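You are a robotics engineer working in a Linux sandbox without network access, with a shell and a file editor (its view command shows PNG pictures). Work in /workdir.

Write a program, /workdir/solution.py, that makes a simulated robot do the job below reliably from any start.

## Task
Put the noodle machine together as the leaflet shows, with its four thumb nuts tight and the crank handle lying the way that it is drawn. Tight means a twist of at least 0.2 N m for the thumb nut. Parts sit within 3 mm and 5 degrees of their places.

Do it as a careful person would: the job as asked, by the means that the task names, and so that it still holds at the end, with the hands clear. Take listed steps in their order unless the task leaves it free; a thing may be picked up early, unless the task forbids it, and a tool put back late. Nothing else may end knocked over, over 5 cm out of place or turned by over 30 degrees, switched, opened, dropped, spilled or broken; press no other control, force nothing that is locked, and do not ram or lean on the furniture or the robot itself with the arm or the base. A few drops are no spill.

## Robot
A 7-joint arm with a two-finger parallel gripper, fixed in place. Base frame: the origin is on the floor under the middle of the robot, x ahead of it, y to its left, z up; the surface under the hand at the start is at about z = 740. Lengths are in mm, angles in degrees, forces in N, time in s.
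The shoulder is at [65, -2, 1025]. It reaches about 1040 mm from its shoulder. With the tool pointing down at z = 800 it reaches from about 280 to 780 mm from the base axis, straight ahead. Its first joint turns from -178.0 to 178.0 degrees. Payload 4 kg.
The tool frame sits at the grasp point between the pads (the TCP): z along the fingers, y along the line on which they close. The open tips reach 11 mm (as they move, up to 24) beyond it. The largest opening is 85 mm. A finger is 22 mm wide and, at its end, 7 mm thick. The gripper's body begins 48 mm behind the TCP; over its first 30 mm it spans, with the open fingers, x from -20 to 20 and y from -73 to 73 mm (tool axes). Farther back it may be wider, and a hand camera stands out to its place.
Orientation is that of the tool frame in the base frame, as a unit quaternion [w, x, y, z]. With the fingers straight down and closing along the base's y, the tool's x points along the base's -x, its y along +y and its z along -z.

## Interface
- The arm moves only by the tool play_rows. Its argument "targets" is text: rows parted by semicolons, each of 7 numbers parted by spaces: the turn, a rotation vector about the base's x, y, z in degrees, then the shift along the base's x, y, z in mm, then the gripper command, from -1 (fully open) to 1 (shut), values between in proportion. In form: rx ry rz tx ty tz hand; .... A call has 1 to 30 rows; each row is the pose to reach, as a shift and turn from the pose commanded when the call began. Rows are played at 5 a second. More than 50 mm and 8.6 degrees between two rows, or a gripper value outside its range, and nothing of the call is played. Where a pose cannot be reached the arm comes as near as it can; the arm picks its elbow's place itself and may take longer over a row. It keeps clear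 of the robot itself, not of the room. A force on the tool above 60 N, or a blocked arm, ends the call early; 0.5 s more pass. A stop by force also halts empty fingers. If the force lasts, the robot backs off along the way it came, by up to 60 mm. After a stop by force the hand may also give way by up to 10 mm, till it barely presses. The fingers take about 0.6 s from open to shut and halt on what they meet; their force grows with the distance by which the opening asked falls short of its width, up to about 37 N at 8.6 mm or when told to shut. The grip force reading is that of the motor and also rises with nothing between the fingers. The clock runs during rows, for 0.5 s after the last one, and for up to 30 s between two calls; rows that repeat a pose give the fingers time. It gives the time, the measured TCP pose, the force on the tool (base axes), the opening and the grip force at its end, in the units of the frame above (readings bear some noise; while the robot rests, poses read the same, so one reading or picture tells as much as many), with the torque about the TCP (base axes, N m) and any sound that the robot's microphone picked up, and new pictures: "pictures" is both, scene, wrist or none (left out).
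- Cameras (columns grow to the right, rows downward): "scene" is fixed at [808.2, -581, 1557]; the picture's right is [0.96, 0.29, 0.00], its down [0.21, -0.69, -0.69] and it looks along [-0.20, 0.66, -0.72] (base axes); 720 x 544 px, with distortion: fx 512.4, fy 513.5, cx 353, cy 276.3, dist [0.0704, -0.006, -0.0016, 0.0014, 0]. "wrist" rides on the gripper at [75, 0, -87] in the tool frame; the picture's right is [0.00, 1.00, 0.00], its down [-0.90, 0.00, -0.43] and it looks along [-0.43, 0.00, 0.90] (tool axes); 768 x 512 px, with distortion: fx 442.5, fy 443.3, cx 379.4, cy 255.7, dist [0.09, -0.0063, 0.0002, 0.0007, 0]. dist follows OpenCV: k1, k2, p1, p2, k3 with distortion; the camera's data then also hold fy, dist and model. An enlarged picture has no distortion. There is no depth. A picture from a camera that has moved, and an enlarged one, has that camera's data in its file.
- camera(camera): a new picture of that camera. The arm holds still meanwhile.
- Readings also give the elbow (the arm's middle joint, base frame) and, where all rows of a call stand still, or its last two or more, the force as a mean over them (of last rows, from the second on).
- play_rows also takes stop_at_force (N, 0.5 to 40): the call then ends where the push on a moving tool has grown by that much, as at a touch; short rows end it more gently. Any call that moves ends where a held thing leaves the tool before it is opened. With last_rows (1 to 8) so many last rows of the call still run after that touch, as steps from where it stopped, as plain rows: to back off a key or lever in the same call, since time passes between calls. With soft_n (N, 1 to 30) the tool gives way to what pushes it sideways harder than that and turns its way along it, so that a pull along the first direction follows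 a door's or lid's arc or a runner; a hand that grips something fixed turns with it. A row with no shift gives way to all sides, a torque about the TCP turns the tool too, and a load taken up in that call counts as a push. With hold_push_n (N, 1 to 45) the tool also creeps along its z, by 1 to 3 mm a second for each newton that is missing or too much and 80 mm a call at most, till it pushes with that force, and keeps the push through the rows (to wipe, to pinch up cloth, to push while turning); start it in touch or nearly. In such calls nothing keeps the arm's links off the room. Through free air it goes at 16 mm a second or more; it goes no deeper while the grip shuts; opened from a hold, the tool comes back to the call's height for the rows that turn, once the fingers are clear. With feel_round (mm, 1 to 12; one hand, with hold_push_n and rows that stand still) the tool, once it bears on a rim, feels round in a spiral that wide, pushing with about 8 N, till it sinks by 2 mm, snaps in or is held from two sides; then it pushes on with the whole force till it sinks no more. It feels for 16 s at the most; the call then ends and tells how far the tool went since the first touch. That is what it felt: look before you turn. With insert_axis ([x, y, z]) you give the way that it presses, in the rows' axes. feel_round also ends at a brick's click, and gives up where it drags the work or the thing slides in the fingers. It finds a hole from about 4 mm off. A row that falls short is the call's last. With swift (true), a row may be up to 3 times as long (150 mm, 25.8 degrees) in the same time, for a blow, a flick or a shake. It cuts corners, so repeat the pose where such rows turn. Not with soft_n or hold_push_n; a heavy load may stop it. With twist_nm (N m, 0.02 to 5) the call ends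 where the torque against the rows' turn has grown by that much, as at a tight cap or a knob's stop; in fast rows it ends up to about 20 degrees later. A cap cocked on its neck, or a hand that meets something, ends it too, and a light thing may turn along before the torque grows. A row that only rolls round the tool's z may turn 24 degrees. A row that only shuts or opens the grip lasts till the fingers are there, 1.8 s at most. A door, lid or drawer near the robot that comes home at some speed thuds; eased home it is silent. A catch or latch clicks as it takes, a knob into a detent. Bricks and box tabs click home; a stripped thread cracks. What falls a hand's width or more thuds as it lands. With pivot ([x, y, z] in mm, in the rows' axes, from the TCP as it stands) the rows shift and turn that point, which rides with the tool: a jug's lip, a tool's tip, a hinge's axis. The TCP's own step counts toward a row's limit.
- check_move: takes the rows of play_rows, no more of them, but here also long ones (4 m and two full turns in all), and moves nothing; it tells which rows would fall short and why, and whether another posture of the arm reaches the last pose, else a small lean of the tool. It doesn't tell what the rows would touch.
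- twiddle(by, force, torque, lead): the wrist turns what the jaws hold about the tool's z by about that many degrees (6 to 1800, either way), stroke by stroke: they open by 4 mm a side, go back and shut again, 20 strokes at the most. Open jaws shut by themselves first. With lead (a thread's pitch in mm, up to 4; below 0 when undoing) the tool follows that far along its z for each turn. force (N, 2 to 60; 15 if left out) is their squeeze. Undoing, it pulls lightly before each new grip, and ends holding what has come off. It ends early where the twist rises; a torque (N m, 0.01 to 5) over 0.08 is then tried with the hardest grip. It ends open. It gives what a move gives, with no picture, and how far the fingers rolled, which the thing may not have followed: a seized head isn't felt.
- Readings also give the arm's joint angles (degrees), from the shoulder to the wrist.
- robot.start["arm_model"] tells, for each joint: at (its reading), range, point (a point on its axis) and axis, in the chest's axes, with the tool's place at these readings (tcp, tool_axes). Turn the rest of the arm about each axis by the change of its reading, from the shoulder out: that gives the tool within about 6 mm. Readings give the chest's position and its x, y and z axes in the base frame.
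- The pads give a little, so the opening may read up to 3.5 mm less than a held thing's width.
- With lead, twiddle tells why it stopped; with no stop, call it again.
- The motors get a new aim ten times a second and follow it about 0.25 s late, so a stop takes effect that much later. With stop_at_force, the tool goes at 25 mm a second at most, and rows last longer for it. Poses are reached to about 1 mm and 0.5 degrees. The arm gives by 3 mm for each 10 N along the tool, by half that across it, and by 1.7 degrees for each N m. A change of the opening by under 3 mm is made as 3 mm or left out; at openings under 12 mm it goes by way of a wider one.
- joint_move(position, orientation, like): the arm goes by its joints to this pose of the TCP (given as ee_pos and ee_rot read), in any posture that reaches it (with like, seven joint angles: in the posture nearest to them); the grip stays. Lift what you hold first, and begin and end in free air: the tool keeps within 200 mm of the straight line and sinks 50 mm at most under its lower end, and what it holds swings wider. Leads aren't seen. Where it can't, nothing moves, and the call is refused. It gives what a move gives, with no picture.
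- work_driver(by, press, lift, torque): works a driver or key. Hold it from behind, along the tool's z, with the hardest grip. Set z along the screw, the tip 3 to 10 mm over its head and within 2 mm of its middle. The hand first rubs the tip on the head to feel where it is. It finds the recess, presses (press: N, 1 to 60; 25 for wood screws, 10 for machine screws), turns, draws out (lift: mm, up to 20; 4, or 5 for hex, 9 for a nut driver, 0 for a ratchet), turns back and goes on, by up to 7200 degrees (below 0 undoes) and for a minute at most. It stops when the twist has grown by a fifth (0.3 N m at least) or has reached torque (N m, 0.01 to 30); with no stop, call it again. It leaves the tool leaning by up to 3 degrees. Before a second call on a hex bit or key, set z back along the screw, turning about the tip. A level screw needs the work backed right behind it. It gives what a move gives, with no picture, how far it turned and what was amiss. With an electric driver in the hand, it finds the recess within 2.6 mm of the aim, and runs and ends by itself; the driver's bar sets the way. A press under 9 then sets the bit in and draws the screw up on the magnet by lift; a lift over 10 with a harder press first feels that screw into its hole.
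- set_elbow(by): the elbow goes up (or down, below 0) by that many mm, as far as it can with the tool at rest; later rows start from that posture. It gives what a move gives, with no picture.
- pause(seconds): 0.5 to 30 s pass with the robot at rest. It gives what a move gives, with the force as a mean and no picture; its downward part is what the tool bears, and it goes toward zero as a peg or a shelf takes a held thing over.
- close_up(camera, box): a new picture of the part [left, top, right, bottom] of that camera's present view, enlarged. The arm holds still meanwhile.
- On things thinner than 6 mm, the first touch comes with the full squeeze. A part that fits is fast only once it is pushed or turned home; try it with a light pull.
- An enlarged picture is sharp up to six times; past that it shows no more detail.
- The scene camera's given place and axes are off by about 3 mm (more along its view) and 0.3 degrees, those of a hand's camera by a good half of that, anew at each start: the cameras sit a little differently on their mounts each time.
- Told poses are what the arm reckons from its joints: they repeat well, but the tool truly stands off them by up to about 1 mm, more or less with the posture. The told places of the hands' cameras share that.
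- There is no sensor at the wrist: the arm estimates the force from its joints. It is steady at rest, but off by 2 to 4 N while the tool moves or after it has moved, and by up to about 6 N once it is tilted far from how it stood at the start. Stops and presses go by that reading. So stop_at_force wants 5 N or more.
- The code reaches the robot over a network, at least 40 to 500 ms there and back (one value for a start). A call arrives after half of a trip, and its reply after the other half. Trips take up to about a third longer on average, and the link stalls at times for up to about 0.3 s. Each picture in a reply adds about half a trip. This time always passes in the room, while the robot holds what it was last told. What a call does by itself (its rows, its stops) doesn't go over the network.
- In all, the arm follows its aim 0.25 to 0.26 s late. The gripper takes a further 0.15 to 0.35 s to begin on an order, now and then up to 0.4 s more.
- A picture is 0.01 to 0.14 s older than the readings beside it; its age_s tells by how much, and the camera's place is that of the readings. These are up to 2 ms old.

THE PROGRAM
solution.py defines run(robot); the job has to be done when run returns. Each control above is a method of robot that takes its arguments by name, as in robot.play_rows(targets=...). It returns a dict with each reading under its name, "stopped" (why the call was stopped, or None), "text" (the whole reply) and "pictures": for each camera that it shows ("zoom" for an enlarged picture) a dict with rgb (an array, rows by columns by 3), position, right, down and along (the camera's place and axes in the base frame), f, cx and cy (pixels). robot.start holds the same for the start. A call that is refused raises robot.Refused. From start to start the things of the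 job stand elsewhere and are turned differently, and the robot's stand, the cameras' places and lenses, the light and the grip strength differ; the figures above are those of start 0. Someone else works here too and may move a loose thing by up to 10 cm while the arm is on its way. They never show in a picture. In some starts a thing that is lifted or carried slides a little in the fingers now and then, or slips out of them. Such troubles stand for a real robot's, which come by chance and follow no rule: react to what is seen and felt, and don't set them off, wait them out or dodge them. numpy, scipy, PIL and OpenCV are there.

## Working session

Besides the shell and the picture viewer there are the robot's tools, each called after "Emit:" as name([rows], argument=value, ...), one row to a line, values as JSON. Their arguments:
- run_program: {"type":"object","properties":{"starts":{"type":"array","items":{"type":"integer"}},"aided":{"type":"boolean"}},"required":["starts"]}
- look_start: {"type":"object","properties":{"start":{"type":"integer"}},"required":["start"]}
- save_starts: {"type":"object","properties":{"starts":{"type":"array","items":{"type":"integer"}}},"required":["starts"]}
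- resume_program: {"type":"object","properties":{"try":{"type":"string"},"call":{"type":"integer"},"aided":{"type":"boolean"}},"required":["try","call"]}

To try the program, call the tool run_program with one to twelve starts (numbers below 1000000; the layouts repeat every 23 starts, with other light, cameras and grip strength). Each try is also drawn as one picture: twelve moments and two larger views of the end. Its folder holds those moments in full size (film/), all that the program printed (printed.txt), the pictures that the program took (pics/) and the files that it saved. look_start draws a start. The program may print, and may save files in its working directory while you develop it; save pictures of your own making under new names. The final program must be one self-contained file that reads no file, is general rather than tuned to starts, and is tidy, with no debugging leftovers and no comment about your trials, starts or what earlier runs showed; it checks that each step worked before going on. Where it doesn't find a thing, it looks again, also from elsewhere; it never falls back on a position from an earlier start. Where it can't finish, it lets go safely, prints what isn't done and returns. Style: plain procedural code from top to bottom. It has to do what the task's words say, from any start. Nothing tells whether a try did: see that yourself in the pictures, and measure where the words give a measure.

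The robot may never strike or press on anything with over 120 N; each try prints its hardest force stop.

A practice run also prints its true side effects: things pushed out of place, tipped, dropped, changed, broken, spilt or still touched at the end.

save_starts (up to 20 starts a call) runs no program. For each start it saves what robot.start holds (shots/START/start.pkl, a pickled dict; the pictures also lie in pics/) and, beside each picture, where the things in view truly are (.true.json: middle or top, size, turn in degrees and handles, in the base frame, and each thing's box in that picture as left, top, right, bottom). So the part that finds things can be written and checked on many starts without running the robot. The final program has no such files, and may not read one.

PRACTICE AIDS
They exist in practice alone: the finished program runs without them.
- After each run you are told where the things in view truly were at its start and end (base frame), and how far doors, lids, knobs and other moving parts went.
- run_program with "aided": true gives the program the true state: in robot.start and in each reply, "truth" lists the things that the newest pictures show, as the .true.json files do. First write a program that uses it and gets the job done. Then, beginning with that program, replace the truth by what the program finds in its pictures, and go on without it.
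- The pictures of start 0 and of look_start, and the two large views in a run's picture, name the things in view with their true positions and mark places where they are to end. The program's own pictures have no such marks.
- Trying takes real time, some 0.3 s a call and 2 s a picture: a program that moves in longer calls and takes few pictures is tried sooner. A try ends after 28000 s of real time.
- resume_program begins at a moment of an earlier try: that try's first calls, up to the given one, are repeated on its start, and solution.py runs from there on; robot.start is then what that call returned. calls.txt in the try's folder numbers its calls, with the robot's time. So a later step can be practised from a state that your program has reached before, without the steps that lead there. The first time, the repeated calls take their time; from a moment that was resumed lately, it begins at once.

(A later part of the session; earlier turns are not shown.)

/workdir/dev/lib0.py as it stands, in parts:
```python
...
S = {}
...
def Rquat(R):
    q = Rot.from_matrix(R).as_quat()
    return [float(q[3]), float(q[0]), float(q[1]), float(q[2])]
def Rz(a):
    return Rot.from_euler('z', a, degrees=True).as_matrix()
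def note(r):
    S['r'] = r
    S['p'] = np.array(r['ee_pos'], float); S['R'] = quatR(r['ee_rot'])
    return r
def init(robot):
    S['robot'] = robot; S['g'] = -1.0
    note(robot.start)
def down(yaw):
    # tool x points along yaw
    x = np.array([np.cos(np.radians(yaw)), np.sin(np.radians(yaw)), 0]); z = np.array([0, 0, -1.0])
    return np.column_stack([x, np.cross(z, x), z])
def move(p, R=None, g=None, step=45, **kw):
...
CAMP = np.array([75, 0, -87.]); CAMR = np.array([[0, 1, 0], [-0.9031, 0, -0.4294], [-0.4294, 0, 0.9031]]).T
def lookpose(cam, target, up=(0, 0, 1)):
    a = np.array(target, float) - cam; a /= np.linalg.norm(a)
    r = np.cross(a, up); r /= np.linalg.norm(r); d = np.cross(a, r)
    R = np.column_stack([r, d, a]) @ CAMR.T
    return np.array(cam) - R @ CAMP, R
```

View /workdir/runs/003_start0/pics/011_wrist.png

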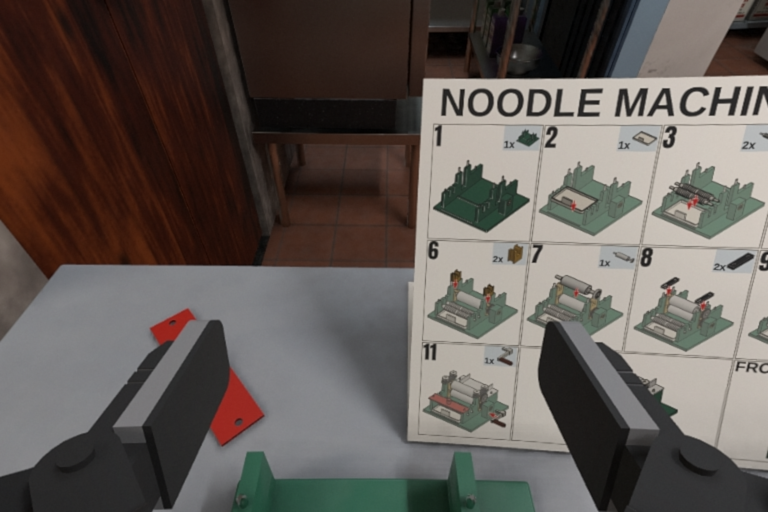

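View /workdir/runs/003_start0/pics/016_zoom.png

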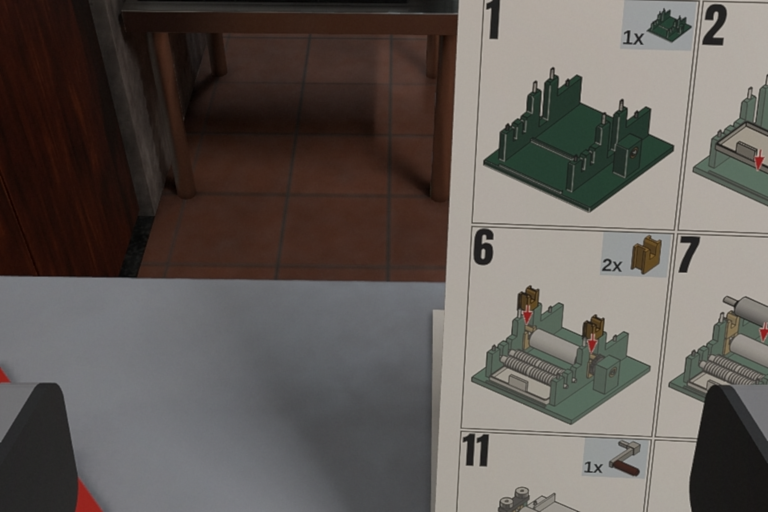

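View /workdir/runs/003_start0/pics/010_zoom.png

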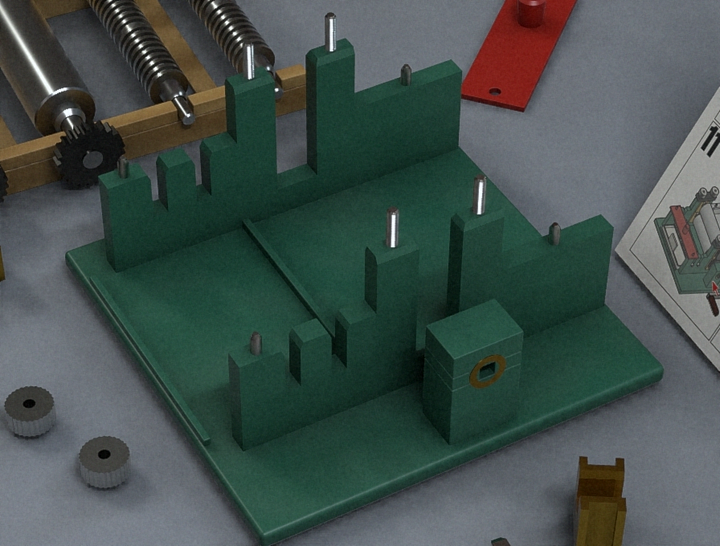

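```bash
cd /workdir; cat dev/lib0.py > solution.py; cat >> solution.py <<'EOF'
def run(robot):
    init(robot)
    F = np.array([579,223,740.]); ex = Rz(-44)[:,0]; ey = Rz(-44)[:,1]
    p,R = lookpose(F + 200*ex - 60*ey + [0,0,330], F + 200*ex + 260*ey + [0,0,70])
    r = move(p,R,pictures='both'); print(r['text'], p, Rquat(R))
EOF
```

```text
(no output)
```

Emit:
run_program(starts=[0])

```text
start 0: the program ran to its end; ended at 5 s after 1 calls; force stops 0; side effects: none; picture: runs/004_start0/film.png
truly, at the start (base frame, mm): noodle machine frame middle [579.0, 223.0, 806.0], turned -44.0 degrees; bearing block middle [364.0, 197.0, 759.0], turned -43.0 degrees; bearing block middle [614.0, -15.0, 759.0], turned -134.0 degrees; bearing block middle [733.0, 114.0, 759.0], turned 13.0 degrees; bearing block middle [683.0, -116.0, 759.0], turned -151.0 degrees; smooth roller middle [290.0, 309.0, 764.0], turned 43.0 degrees; ribbed roller middle [388.0, 401.0, 762.0], turned -138.0 degrees; clamp bar middle [731.0, -183.0, 745.0], turned -54.0 degrees; smooth roller middle [342.0, 356.0, 764.0], turned 43.0 degrees; ribbed roller middle [429.0, 439.0, 762.0], turned -138.0 degrees; clamp bar middle [794.0, -214.0, 745.0], turned -28.0 degrees; noodle catcher middle [824.0, -57.0, 758.0], turned -51.0 degrees; finger guard middle [607.0, 511.0, 752.0], turned 87.0 degrees; feed chute middle [881.0, 42.0, 752.0], turned -48.0 degrees; crank handle middle [694.0, 32.0, 749.0], turned -50.0 degrees; thumb nut middle [240.0, 258.0, 747.0], turned -57.0 degrees
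truly, at the end (base frame, mm): noodle machine frame middle [579.0, 223.0, 806.0], turned -44.0 degrees; bearing block middle [614.0, -15.0, 759.0], turned -134.0 degrees; bearing block middle [733.0, 114.0, 759.0], turned 13.0 degrees; bearing block middle [683.0, -116.0, 759.0], turned -151.0 degrees; smooth roller middle [290.0, 309.0, 764.0], turned 43.0 degrees; ribbed roller middle [388.0, 401.0, 762.0], turned -138.0 degrees; clamp bar middle [731.0, -183.0, 745.0], turned -54.0 degrees; smooth roller middle [342.0, 356.0, 764.0], turned 43.0 degrees; ribbed roller middle [429.0, 439.0, 762.0], turned -138.0 degrees; clamp bar middle [794.0, -214.0, 745.0], turned -28.0 degrees; noodle catcher middle [824.0, -57.0, 758.0], turned -51.0 degrees; finger guard middle [607.0, 511.0, 752.0], turned 87.0 degrees; feed chute middle [881.0, 42.0, 752.0], turned -48.0 degrees; crank handle middle [694.0, 32.0, 749.0], turned -50.0 degrees; thumb nut middle [488.0, 83.0, 747.0], turned 63.0 degrees; thumb nut middle [439.0, 105.0, 747.0], turned 180.0 degrees
time: 5.2
ee_pos: [727.5, 90.3, 976.6]
ee_rot: [-0.241, 0.723, 0.308, 0.57]
force: [-0.6, 2.3, -1.7]
wrist_torque: [0.06, -0.32, -0.36]
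grip_width: 85.1
gripper_force: 0.1
joint angles: [-9.8, 46.6, 8.7, 101.0, -109.5, 68.6, 146.2]
elbow: [361.1, -58.2, 1313.0]
joints allow a turn about the tool's z of: [330.0, -30.0]
chest position: [0.1, -0.0, 1025.1]
chest axes: [[1.0, 0.0, 0.0], [0.0, 1.0, 0.0], [0.0, 0.0, 1.0]] [727.60534518  88.9740318  976.57206121] [-0.24145983657300252, 0.723702977199219, 0.3071936882369825, 0.5688437272419246]
```

View /workdir/runs/004_start0/pics/001_wrist.png

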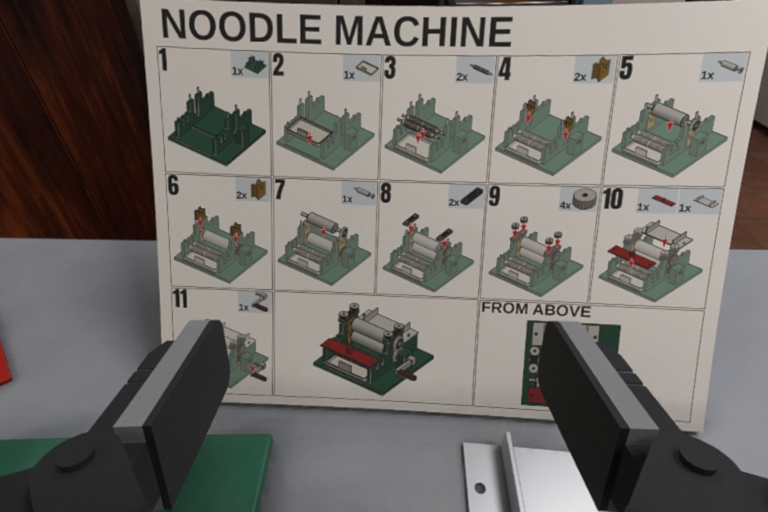

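```bash
cd /workdir; cat dev/lib0.py > solution.py; cat >> solution.py <<'EOF'
def run(robot):
    init(robot)
    F = np.array([579,223,740.]); ex = Rz(-44)[:,0]; ey = Rz(-44)[:,1]
    p,R = lookpose(F + 200*ex - 60*ey + [0,0,330], F + 200*ex + 260*ey + [0,0,70])
    r = move(p,R)
    def z(cx,cy,h=60):
        robot.close_up(camera='wrist', box=[int(cx-1.5*h),int(cy-h),int(cx+1.5*h),int(cy+h)])
    for c in [(215,115),(325,118),(437,120),(552,120),(672,122),(222,232),(326,236),(430,240),(540,243),(655,247),(375,347)]:
        z(*c)
    p,R = lookpose(F + 200*ex - 60*ey + [0,0,330], F + 200*ex + 160*ey + [0,0,0])
    r = move(p,R,pictures='wrist')
    for c in [(215,215),(375,222),(590,232)]:
        z(*c,h=66)
EOF
```

```text
(no output)
```

Emit:
run_program(starts=[0], aided=true)

```text
start 0: the program ran to its end; ended at 11 s after 16 calls; force stops 0; side effects: none; picture: runs/005_start0/film.png
truly, at the start (base frame, mm): noodle machine frame middle [579.0, 223.0, 806.0], turned -44.0 degrees; bearing block middle [364.0, 197.0, 759.0], turned -43.0 degrees; bearing block middle [614.0, -15.0, 759.0], turned -134.0 degrees; bearing block middle [733.0, 114.0, 759.0], turned 13.0 degrees; bearing block middle [683.0, -116.0, 759.0], turned -151.0 degrees; smooth roller middle [290.0, 309.0, 764.0], turned 43.0 degrees; ribbed roller middle [388.0, 401.0, 762.0], turned -138.0 degrees; clamp bar middle [731.0, -183.0, 745.0], turned -54.0 degrees; smooth roller middle [342.0, 356.0, 764.0], turned 43.0 degrees; ribbed roller middle [429.0, 439.0, 762.0], turned -138.0 degrees; clamp bar middle [794.0, -214.0, 745.0], turned -28.0 degrees; noodle catcher middle [824.0, -57.0, 758.0], turned -51.0 degrees; finger guard middle [607.0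, 511.0, 752.0], turned 87.0 degrees; feed chute middle [881.0, 42.0, 752.0], turned -48.0 degrees; crank handle middle [694.0, 32.0, 749.0], turned -50.0 degrees; thumb nut middle [240.0, 258.0, 747.0], turned -57.0 degrees
truly, at the end (base frame, mm): noodle machine frame middle [579.0, 223.0, 806.0], turned -44.0 degrees; bearing block middle [364.0, 197.0, 759.0], turned -43.0 degrees; bearing block middle [614.0, -15.0, 759.0], turned -134.0 degrees; bearing block middle [733.0, 114.0, 759.0], turned 13.0 degrees; bearing block middle [683.0, -116.0, 759.0], turned -151.0 degrees; ribbed roller middle [388.0, 401.0, 762.0], turned -138.0 degrees; clamp bar middle [731.0, -183.0, 745.0], turned -54.0 degrees; smooth roller middle [342.0, 356.0, 764.0], turned 43.0 degrees; ribbed roller middle [429.0, 439.0, 762.0], turned -138.0 degrees; clamp bar middle [794.0, -214.0, 745.0], turned -28.0 degrees; noodle catcher middle [824.0, -57.0, 758.0], turned -51.0 degrees; finger guard middle [607.0, 511.0, 752.0], turned 87.0 degrees; feed chute middle [881.0, 42.0, 752.0], turned -48.0 degrees; crank handle middle [694.0, 32.0, 749.0], turned -50.0 degrees; thumb nut middle [488.0, 83.0, 747.0], turned 63.0 degrees; thumb nut middle [439.0, 105.0, 747.0], turned 180.0 degrees
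```

```bash
cd /workdir; cat > dev/mont.py <<'EOF'
import sys
from PIL import Image
out=sys.argv[1]; cols=int(sys.argv[2]); sc=float(sys.argv[3]); fs=sys.argv[4:]
ims=[Image.open(f).convert('RGB') for f in fs]
w=int(max(i.size[0] for i in ims)*sc); h=int(max(i.size[1] for i in ims)*sc)
rows=(len(ims)+cols-1)//cols
W=Image.new('RGB',(w*cols,h*rows))
for j,im in enumerate(ims):
    W.paste(im.resize((int(im.size[0]*sc),int(im.size[1]*sc)),Image.LANCZOS),((j%cols)*w,(j//cols)*h))
W.save(out)
EOF
P=runs/005_start0/pics; ls $P | grep png | tr '\n' ' '; python3 dev/mont.py /tmp/a.png 2 1 $P/001_zoom.png $P/002_zoom.png $P/003_zoom.png $P/004_zoom.png $P/005_zoom.png $P/006_zoom.png;  python3 dev/mont.py /tmp/b.png 2 1 $P/007_zoom.png $P/008_zoom.png $P/009_zoom.png $P/010_zoom.png;  python3 dev/mont.py /tmp/c.png 2 1 $P/011_zoom.png $P/013_zoom.png $P/014_zoom.png $P/015_zoom.png
```

```text
000_scene.png 000_wrist.png 003_zoom.png 004_zoom.png 005_zoom.png 006_zoom.png 007_zoom.png 008_zoom.png 009_zoom.png 010_zoom.png 011_zoom.png 012_zoom.png 013_zoom.png 014_wrist.png 015_zoom.png 016_zoom.png 017_zoom.png Traceback (most recent call last):
  File "/workdir/dev/mont.py", line 4, in <module>
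    ims=[Image.open(f).convert('RGB') for f in fs]
         ~~~~~~~~~~^^^
    fp = builtins.open(filename, "rb")
FileNotFoundError: [Errno 2] No such file or directory: 'runs/005_start0/pics/001_zoom.png'
Traceback (most recent call last):
  File "/workdir/dev/mont.py", line 4, in <module>
    ims=[Image.open(f).convert('RGB') for f in fs]
         ~~~~~~~~~~^^^
FileNotFoundError: [Errno 2] No such file or directory: 'runs/005_start0/pics/014_zoom.png'
```

View /tmp/a.png

```text
The path /tmp/a.png does not exist. Please provide a valid path.
```

View /tmp/b.png

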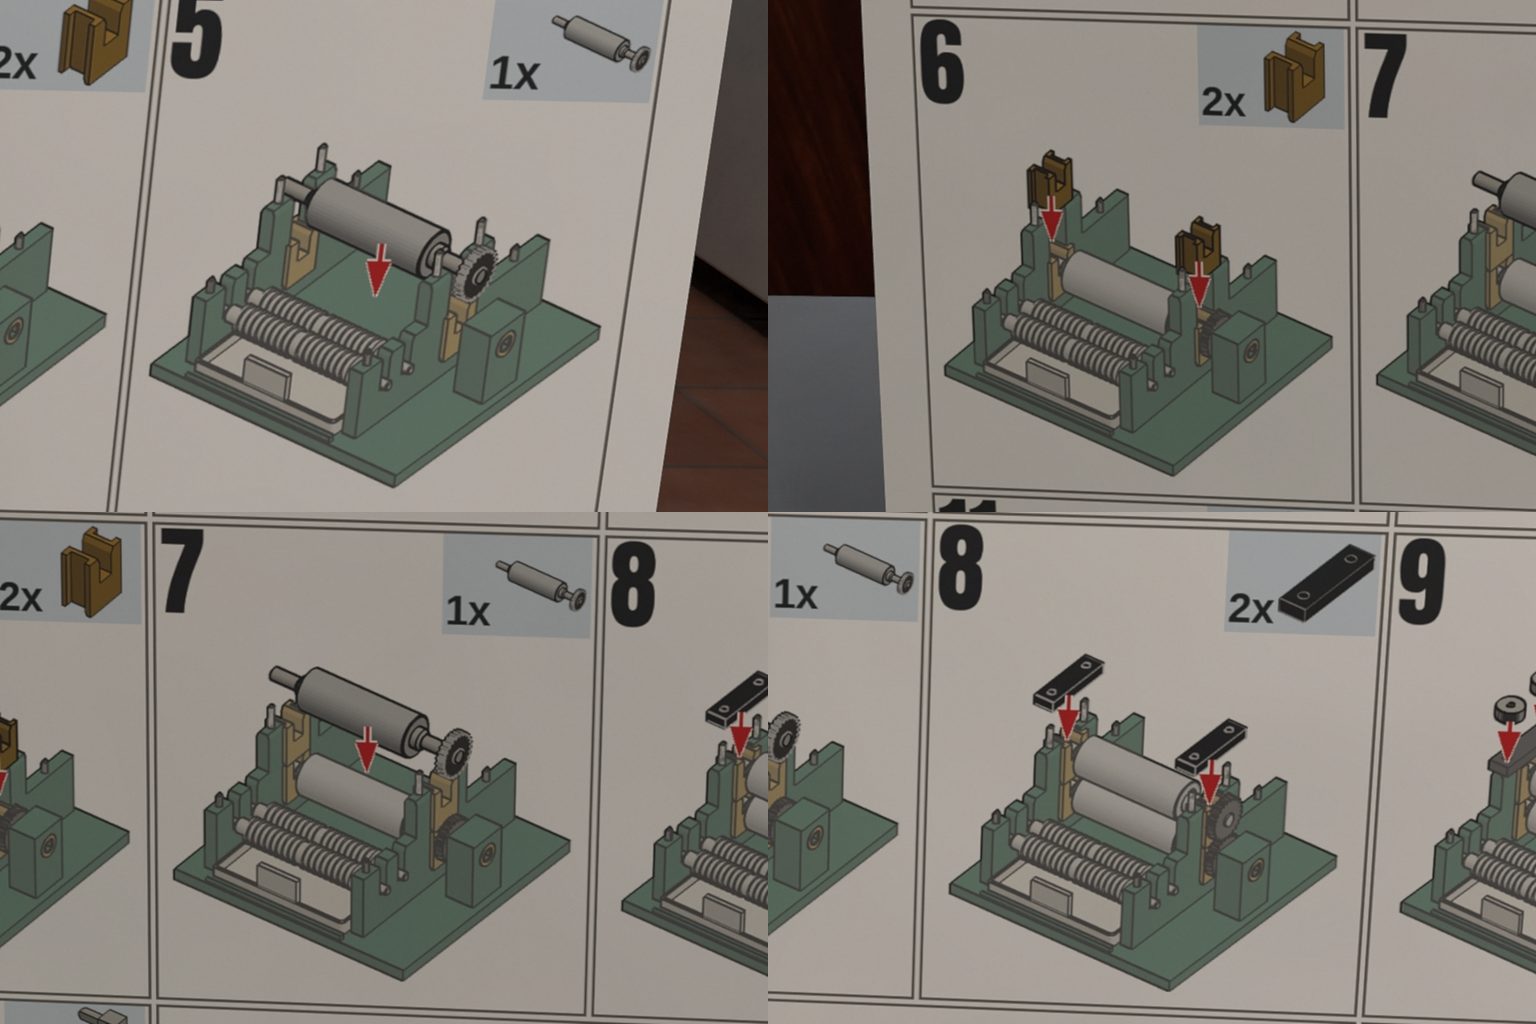

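View /tmp/c.png

```text
The path /tmp/c.png does not exist. Please provide a valid path.
```

```bash
cd /workdir; P=runs/005_start0/pics; python3 dev/mont.py /tmp/a.png 2 1 $P/003_zoom.png $P/004_zoom.png $P/005_zoom.png $P/006_zoom.png;  python3 dev/mont.py /tmp/c.png 2 1 $P/011_zoom.png $P/012_zoom.png $P/013_zoom.png $P/015_zoom.png $P/016_zoom.png $P/017_zoom.png
```

```text
(no output)
```

View /tmp/a.png

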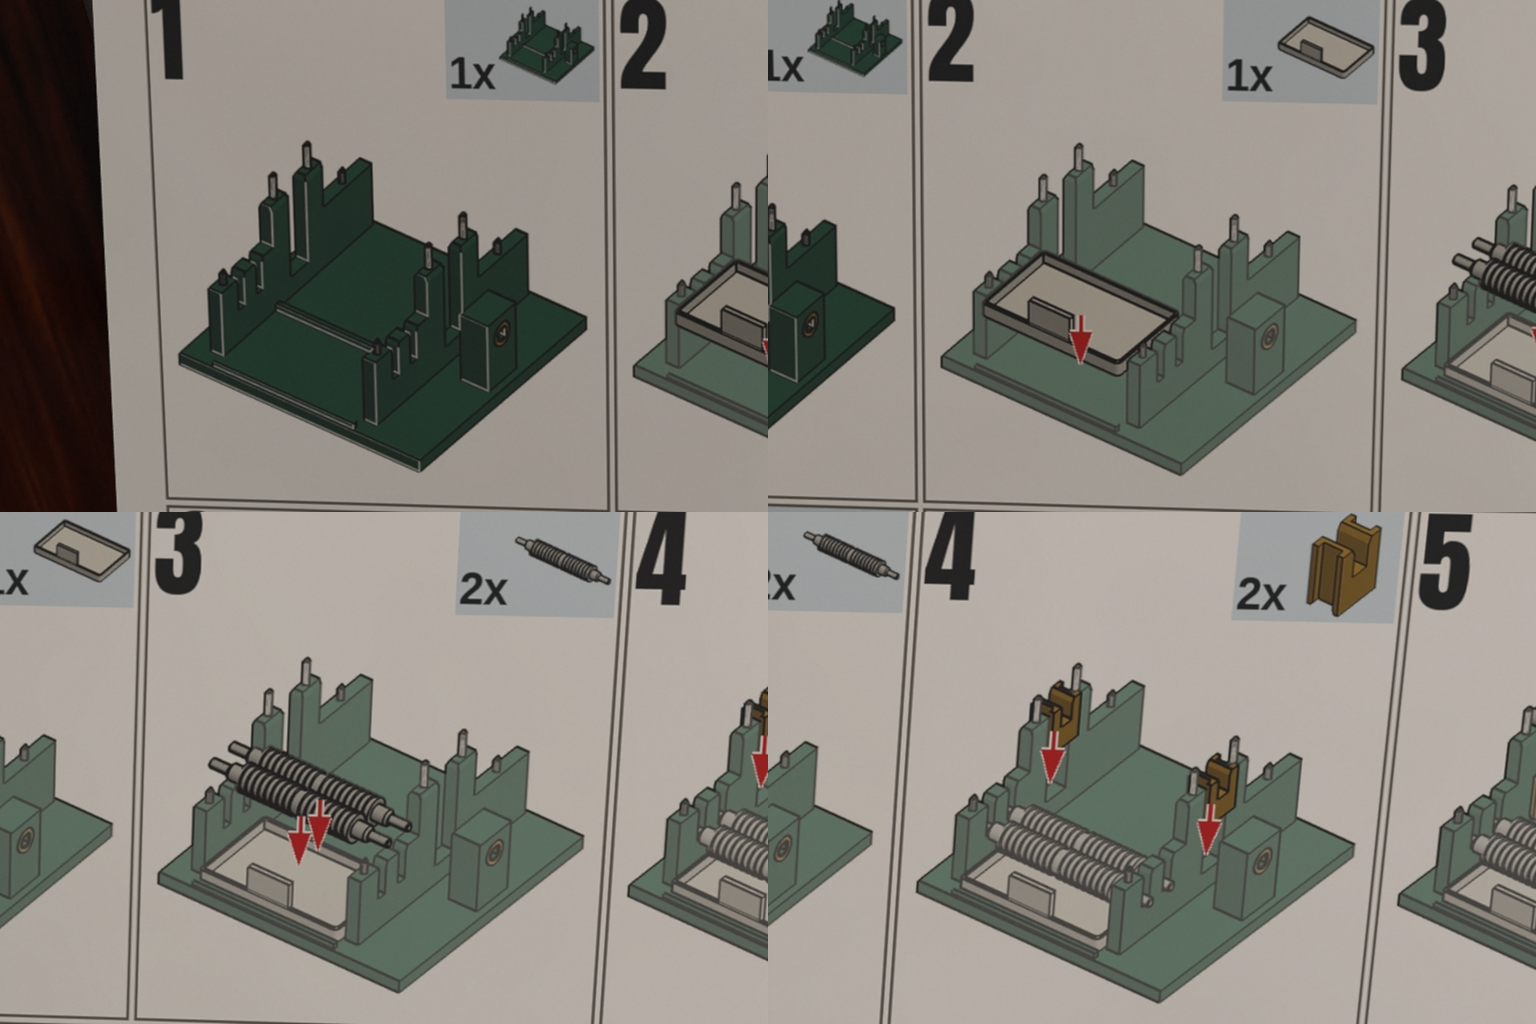

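View /tmp/c.png

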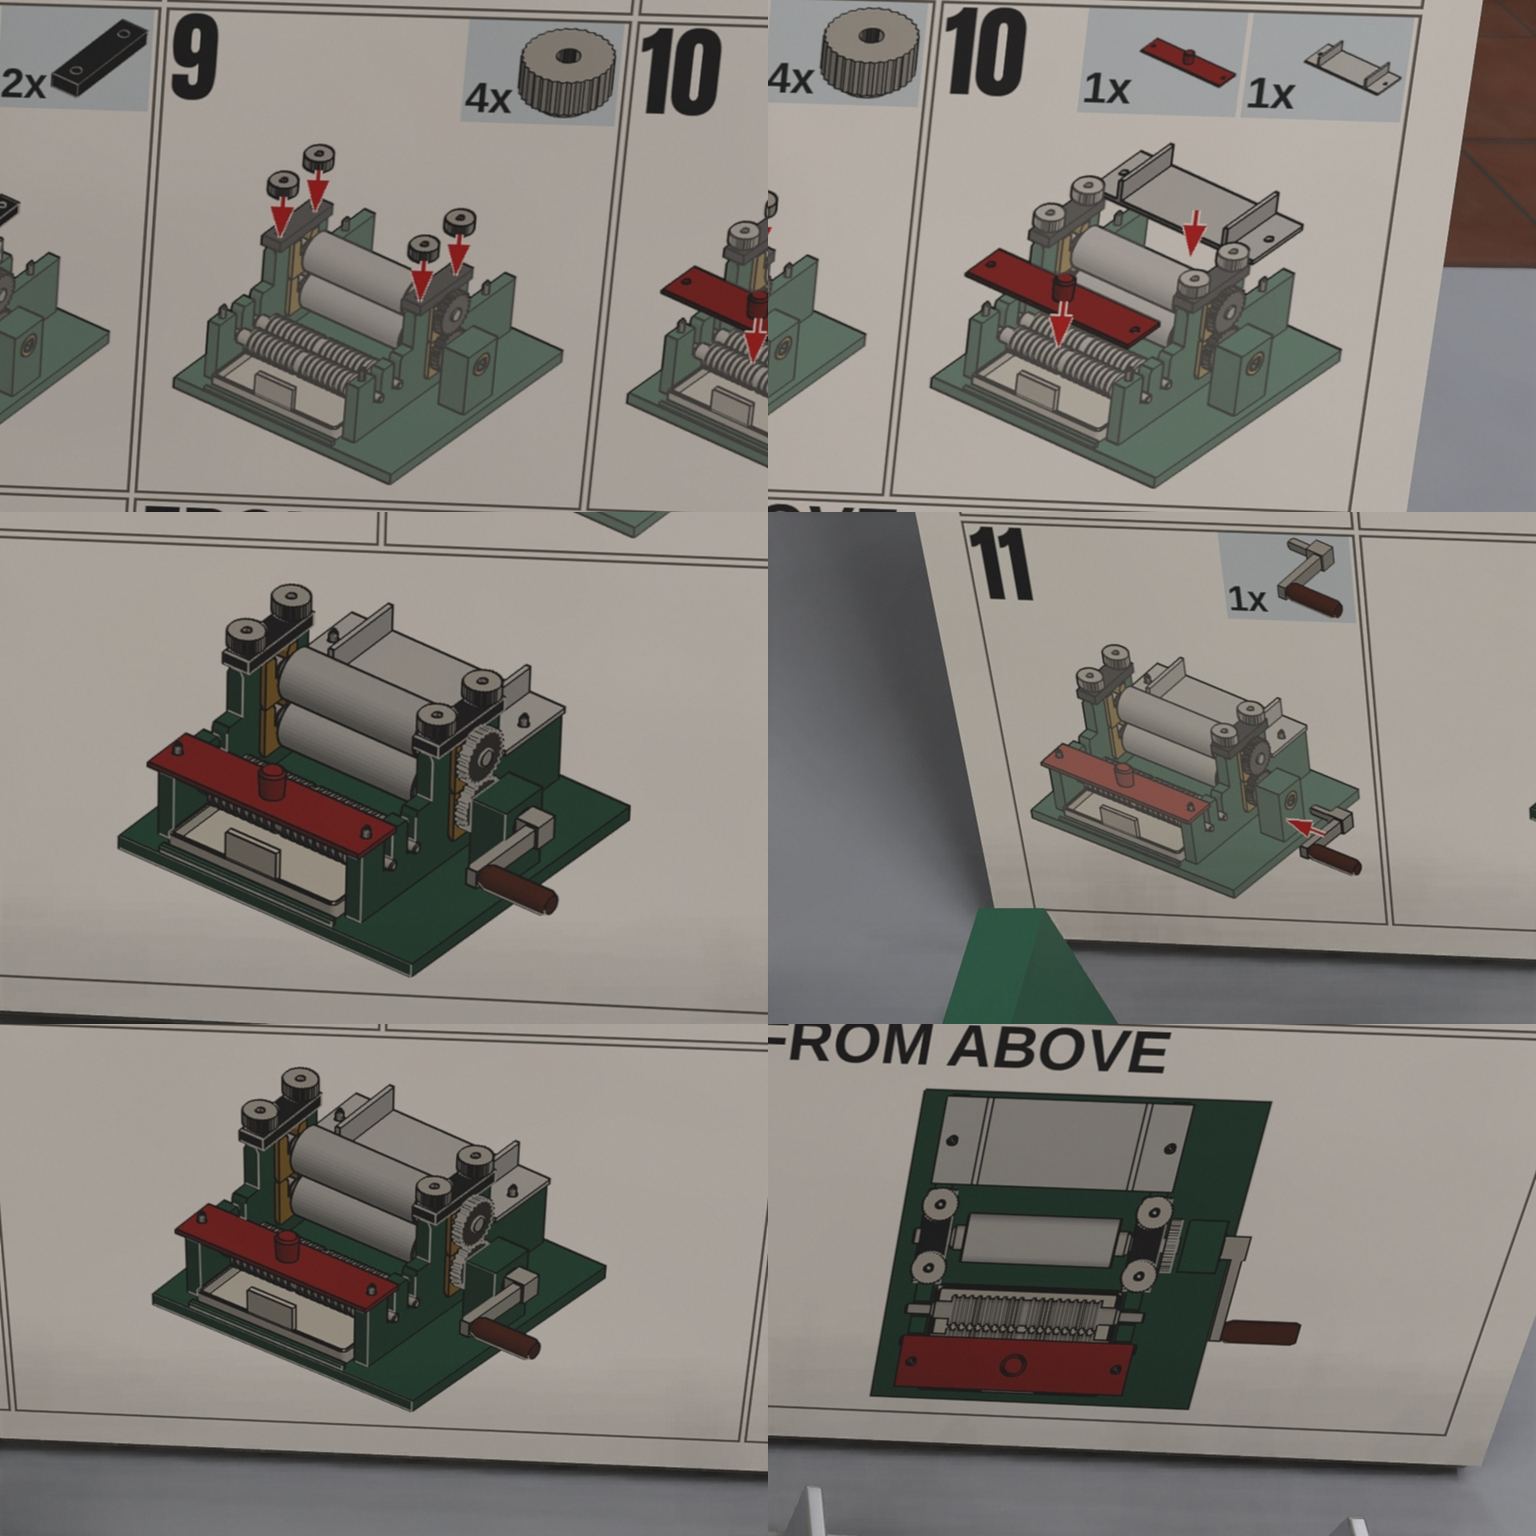

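```bash
cd /workdir
cat > dev/kin.py <<'EOF'
def arm_setup(start):
    m = start['arm_model']
    C = np.array(start['chest axes'], float).T; c = np.array(start['chest position'], float)
    S['at'] = np.array(m['at']); S['range'] = np.array(m['range'])
    S['pt'] = np.array(m['point']) @ C.T + c
    ax = np.array(m['axis']) @ C.T; S['ax'] = ax / np.linalg.norm(ax, axis=1)[:, None]
    S['tcp0'] = C @ np.array(m['tcp']) + c
    S['R0'] = Rot.from_matrix(C @ np.array(m['tool_axes']).T).as_matrix()
def fk(q):
    R = np.eye(3); t = np.zeros(3); pts = []; axs = []
    for k in range(7):
        pts.append(R @ S['pt'][k] + t); axs.append(R @ S['ax'][k])
        Rk = cv2.Rodrigues(S['ax'][k] * np.radians(q[k] - S['at'][k]))[0]
        t = t + R @ (S['pt'][k] - Rk @ S['pt'][k]); R = R @ Rk
    return R @ S['tcp0'] + t, R @ S['R0'], np.array(pts), np.array(axs)
def ik(p, R, q0, it=60):
    q = np.array(q0, float)
    for i in range(it):
        pp, RR, pts, axs = fk(q)
        e = np.r_[(p - pp) / 300, cv2.Rodrigues(R @ RR.T)[0].ravel()]
        J = np.vstack([np.cross(axs, pp - pts).T / 300, axs.T])
        Ji = J.T @ np.linalg.inv(J @ J.T + 1e-3 * np.eye(6))
        pull = np.zeros(7); pull[2] = -np.radians(q[2]) * 0.3 * (i < it - 15)
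        dq = Ji @ e + (np.eye(7) - Ji @ J) @ pull
        dq *= min(1, 0.4 / (np.abs(dq).max() + 1e-9))
        q = np.clip(q + np.degrees(dq), S['range'][:, 0] + 4, S['range'][:, 1] - 4)
    pp, RR, _, _ = fk(q)
    return q, np.linalg.norm(p - pp) + 300 * np.linalg.norm(cv2.Rodrigues(R @ RR.T)[0])
def solve(p, R):
    az = np.degrees(np.arctan2(p[1], p[0] - 60)); best = None
    for j7 in (0, 110, -110):
        q, e = ik(np.array(p, float), R, [az, 35, 0, 80, 0, 65, j7])
        if best is None or e + 0.01*abs(q[2]) < best[1] + 0.01*abs(best[0][2]): best = (q, e)
    return best
EOF
cat > /tmp/t.py <<'EOF'
exec(open('dev/lib0.py').read()); exec(open('dev/kin.py').read())
s=pickle.load(open('shots/0/start.pkl','rb')); arm_setup(s)
print(fk([-9.8, 46.6, 8.7, 101.0, -109.5, 68.6, 146.2])[0], '727.5, 90.3, 976.6')
print(fk([15.2, 25.2, 11.5, 123.5, -125.9, 53.3, 149.9])[0], '605.9, 250.6, 1040.2')
np.set_printoptions(precision=1,suppress=True)
for x in (700,760,780,800,850,900,950):
  for t in (0,10,20,30,40,50):
    R=Rot.from_euler('y',-t,degrees=True).as_matrix()@down(0)
    q,e=solve(np.array([x,0,755.]),R)
    if e<1: print(x,t,q,round(e,2)); break
import glob
mx={}
for i in range(23):
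    t=json.load(open(f'shots/{i}/pics/000_scene.true.json'))['things']
    F=np.array(t[0]['centre']); R=Rz(t[0]['yaw'])
    print(i,'frame',F[:2],t[0]['yaw'],end=' | ')
    for x in t:
        c=np.array(x['centre']); d=np.hypot(c[0]-60,c[1]); az=np.degrees(np.arctan2(c[1],c[0]-60))
        mx.setdefault(x['name'],[]).append((d,*(R.T@(c-F))[:2]))
        if d>700: print(x['name'][:8],round(d),round((x['yaw']-az+180)%360-180),end='; ')
    print()
for k,v in mx.items():
    v=np.array(v); print(k,len(v),v.min(0),v.max(0))
EOF
python3 /tmp/t.py
```

```text
[727.50041128  91.02223034 977.61952514] 727.5, 90.3, 976.6
[ 606.11506403  250.6627011  1041.07894772] 605.9, 250.6, 1040.2
700 0 [-0.1 61.5  0.  59.3  0.  59.2  0.1] 0.0
760 0 [-0.1 71.7  0.  35.5  0.  72.8  0.1] 0.0
780 0 [-0.1 77.1  0.  22.8  0.  80.   0.1] 0.0
800 10 [-0.1 69.2  0.  42.2 -0.  58.6  0.1] 0.0
850 20 [-0.1 69.9  0.  43.3 -0.1 46.8  0.1] 0.0
900 30 [-0.1 71.9  0.  43.  -0.1 35.1  0.2] 0.0
950 40 [-0.1 75.7  0.  40.  -0.2 24.2  0.3] 0.0
0 frame [579. 223.] -44.0 | clamp ba 765 -12; noodle c 766 -47; finger g 749 44; feed chu 822 -51; 
1 frame [590. 299.] -53.0 | bearing  791 148; clamp ba 721 -34; noodle c 762 -52; finger g 821 163; feed chu 845 -42; 
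2 frame [523. 358.] -41.0 | noodle c 720 -60; finger g 773 16; feed chu 787 -60; 
3 frame [393. 411.] -45.0 | finger g 804 -150; thumb nu 757 55; 
4 frame [535. 341.] -45.0 | clamp ba 863 102; noodle c 718 -53; finger g 831 89; feed chu 791 -57; 
5 frame [535. 270.] -45.0 | noodle c 717 -42; finger g 760 -116; feed chu 770 -50; 
6 frame [551. 278.] -46.0 | bearing  713 -99; noodle c 718 -42; finger g 768 -44; feed chu 863 122; 
7 frame [535. 270.] -45.0 | noodle c 713 -48; feed chu 804 -60; 
8 frame [575. 316.] -45.0 | noodle c 754 -40; finger g 769 -134; feed chu 794 143; 
9 frame [570. 234.] -45.0 | clamp ba 834 -55; noodle c 745 -11; finger g 702 -124; feed chu 713 35; 
10 frame [535. 411.] -45.0 | bearing  709 39; finger g 781 112; feed chu 769 119; 
11 frame [606. 199.] -45.0 | bearing  735 11; clamp ba 716 102; noodle c 805 -22; finger g 754 39; feed chu 886 -53; 
12 frame [524. 446.] -54.0 | noodle c 721 139; finger g 857 -117; feed chu 834 -48; crank ha 753 -73; 
13 frame [509. 403.] -43.0 | bearing  736 -5; noodle c 734 141; finger g 828 31; feed chu 804 -61; 
14 frame [563. 355.] -43.0 | bearing  703 -128; bearing  734 97; clamp ba 719 -50; noodle c 898 -77; finger g 773 89; feed chu 778 -68; thumb nu 710 -62; 
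15 frame [487. 391.] -46.0 | finger g 757 -162; feed chu 839 130; 
16 frame [568. 395.] 136.0 | clamp ba 747 -101; noodle c 729 -48; finger g 889 67; feed chu 812 -52; 
17 frame [535. 341.] -45.0 | bearing  730 37; noodle c 725 -45; finger g 737 37; feed chu 810 -53; 
18 frame [606. 199.] -45.0 | bearing  714 127; bearing  727 52; bearing  759 -136; clamp ba 714 -36; clamp ba 722 159; noodle c 785 -40; feed chu 877 -22; 
19 frame [486. 333.] -48.0 | bearing  709 -7; finger g 750 133; feed chu 744 -46; 
20 frame [452. 335.] -40.0 | finger g 782 -37; feed chu 736 -62; 
21 frame [642. 272.] 46.0 | clamp ba 756 26; noodle c 811 -42; finger g 710 -59; feed chu 931 150; crank ha 771 -47; 
22 frame [689. -91.] -88.0 | bearing  758 -180; bearing  700 31; noodle c 710 -47; finger g 795 136; feed chu 864 138; 
noodle machine frame 23 [515.6   0.    0. ] [643.6   0.    0. ]
bearing block 92 [ 337.5 -265.8 -237.6] [790.6 445.8 209. ]
smooth roller 46 [ 347.2 -326.9 -230.9] [589.8 335.5 260.8]
ribbed roller 46 [ 479.9 -330.9  -96.3] [697.9 317.6 263.4]
clamp bar 46 [ 372.3 -347.9 -402. ] [863.  485.1 167.3]
noodle catcher 23 [ 571.7 -358.2 -382.1] [897.8 504.3  62.8]
finger guard 23 [ 666.9 -304.1 -220.7] [889.2 325.7 267.8]
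feed chute 23 [ 681.6 -337.5 -437.9] [931.  469.2 144.7]
crank handle 23 [ 474.9 -187.7 -209.9] [770.7 242.3 103.2]
thumb nut 23 [ 314.6 -268.2 -215.5] [757.1 122.7 219.9]
```

```bash
cd /workdir; python3 dev/mont.py /tmp/a.png 3 0.85 $(for i in 12 13 14 15 16 17; do echo shots/$i/pics/000_scene.png; done); python3 dev/mont.py /tmp/b.png 3 0.85 $(for i in 18 19 20 21 22; do echo shots/$i/pics/000_scene.png; done)
```

```text
(no output)
```

View /tmp/a.png

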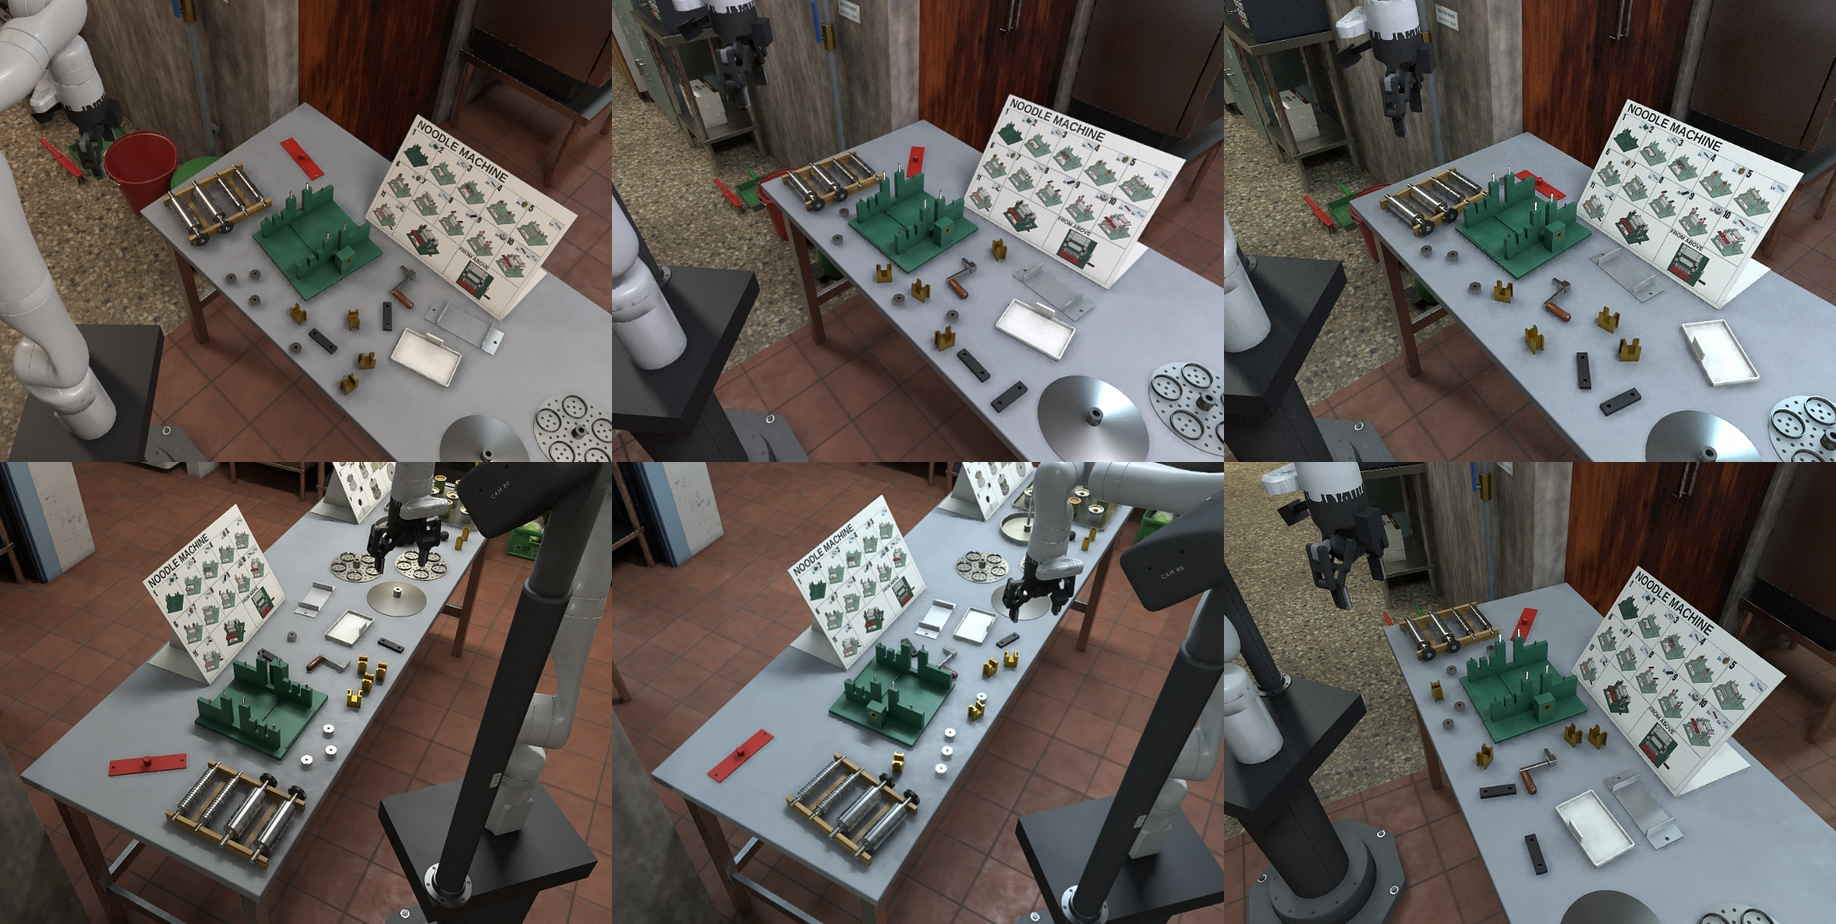

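View /tmp/b.png

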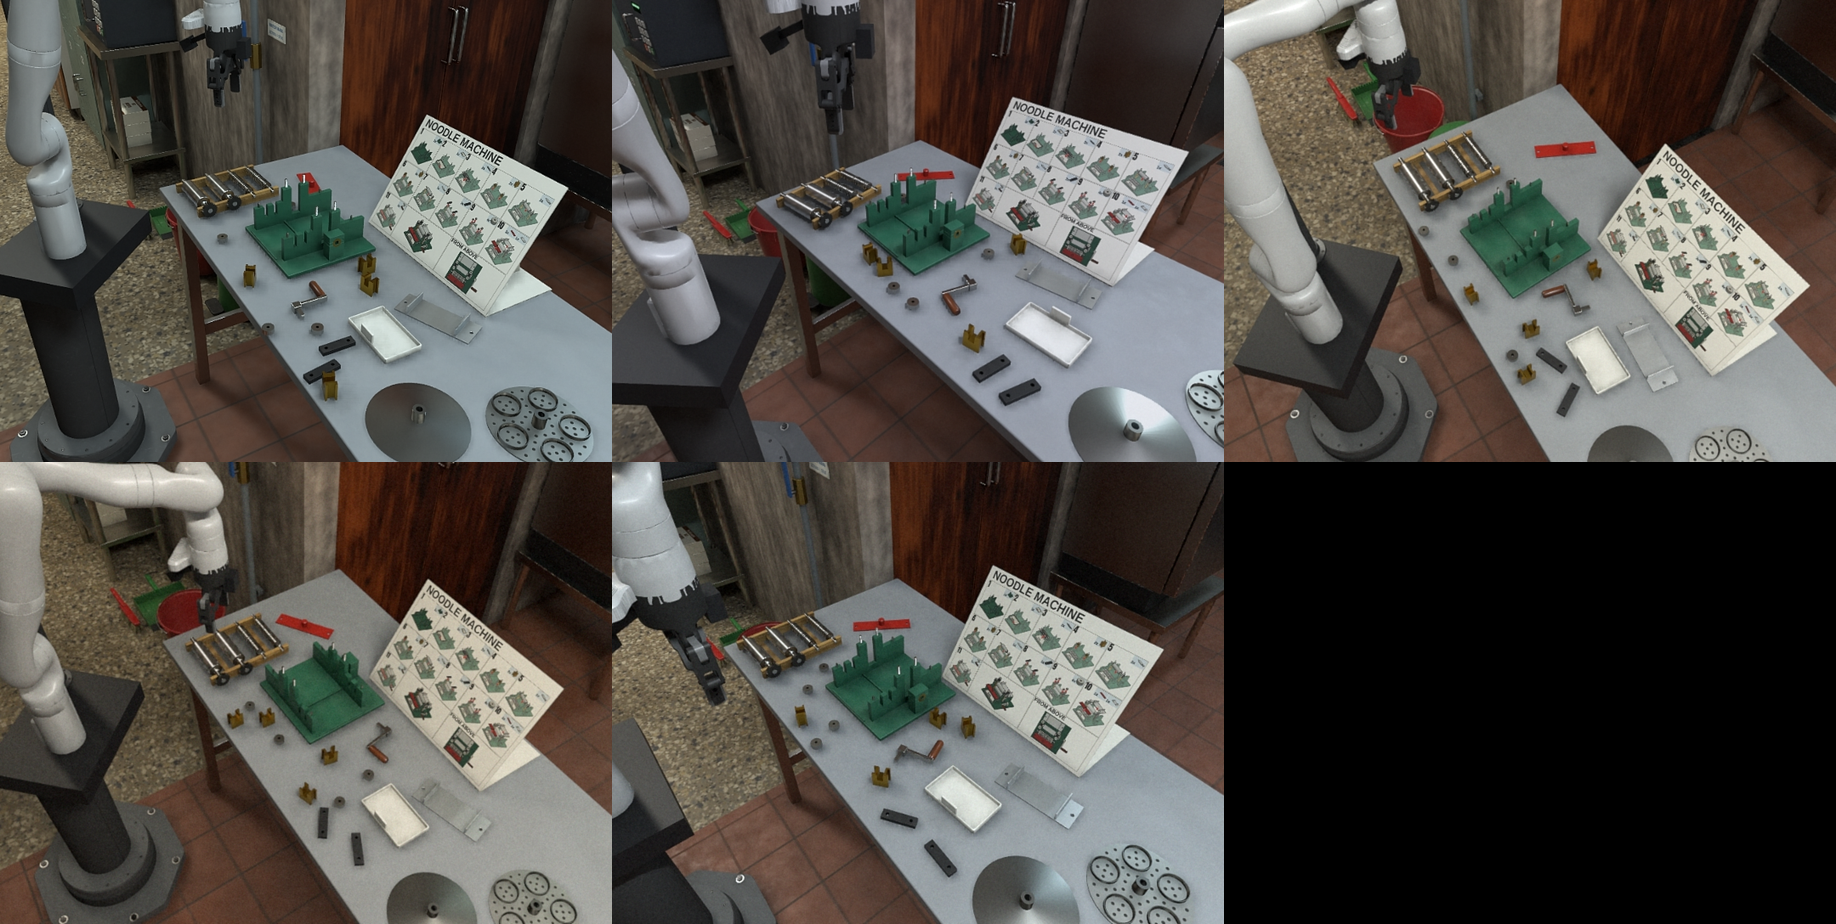

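```bash
cd /workdir; cat dev/lib0.py dev/kin.py > solution.py; cat >> solution.py <<'EOF'
def campose(T, az, el, dist):
    # camera at azimuth az from the target, el degrees off the vertical, looking at it (target a little above the middle)
    v = np.array([np.sin(np.radians(el))*np.cos(np.radians(az)), np.sin(np.radians(el))*np.sin(np.radians(az)), np.cos(np.radians(el))])
    cam = T + dist*v
    R = Rz(az) @ Rot.from_euler('y', el-25.43-8, degrees=True).as_matrix() @ down(0)
    return cam - R@CAMP, R
def proj(pic, P):
    d = np.atleast_2d(P) - pic['position']
    x = d@pic['right']/(d@pic['along']); y = d@pic['down']/(d@pic['along'])
    k = pic['dist']; r2 = x*x+y*y; s = 1+k[0]*r2+k[1]*r2*r2
    return np.c_[pic['cx']+pic['f']*x*s, pic['cy']+pic['fy']*y*s]
def run(robot):
    init(robot); arm_setup(robot.start)
    jobs = [('frame',[579,223,790],[(-44,0,330),(136,0,330),(-44,50,330),(-134,50,330),(136,50,330),(-89,45,330),(181,45,330),(46,15,330)],150),
            ('rack',[360,375,760],[(-48,0,290),(-48,45,290),(132,45,290),(42,45,290),(-138,45,290)],150),
            ('block',[614,-15,759],[(-44,0,200),(-44,50,200),(-134,50,200),(46,45,220),(136,45,220),(-89,45,200)],30),
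            ('nut',[488,83,747],[(-44,0,200),(-44,55,220),(-134,65,260)],20),
            ('crank',[694,32,749],[(-50,0,220),(-50,50,220),(-140,50,220),(130,30,240),(40,25,220)],60),
            ('bar',[731,-183,745],[(-54,0,220),(-144,45,220),(126,45,220)],42),
            ('tray',[824,-57,758],[(-51,0,240),(-141,40,240),(129,40,240),(-51,30,240)],85),
            ('chute',[881,42,752],[(-138,0,280),(-138,40,280),(132,35,280),(-90,30,280)],95),
            ('guard',[607,511,752],[(87,0,240),(177,45,240),(87,35,240),(-93,20,260)],92)]
    for name,T,views,rad in jobs:
        T = np.array(T,float)
        for v in views:
            p,R = campose(T,*v)
            q,e = solve(p,R)
            if e>1:
                print(name,v,'unreachable',e); continue
            try:
                move([*S['p'][:2], max(S['p'][2],1030)])
                hi = p.copy(); hi[2] = max(hi[2],1030)
                q,e = solve(hi,R)
                note(robot.joint_move(position=hi.tolist(), orientation=Rquat(R), like=q.tolist()))
            except robot.Refused as ex:
                print(name,v,'refused',ex); continue
            r = move(p,R)
            r = robot.camera(camera='wrist'); pic = r['pictures']['wrist']
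            c = proj(pic,T)[0]; h = rad*443/v[2]
            box = [max(0,int(c[0]-1.5*h)),max(0,int(c[1]-h)),min(768,int(c[0]+1.5*h)),min(512,int(c[1]+h))]
            z = robot.close_up(camera='wrist', box=box)
            print(name,v,S['r']['time'],np.round(S['p']-p,1),S['r']['joint angles'],S['r']['force'])
EOF
```

```text
(no output)
```

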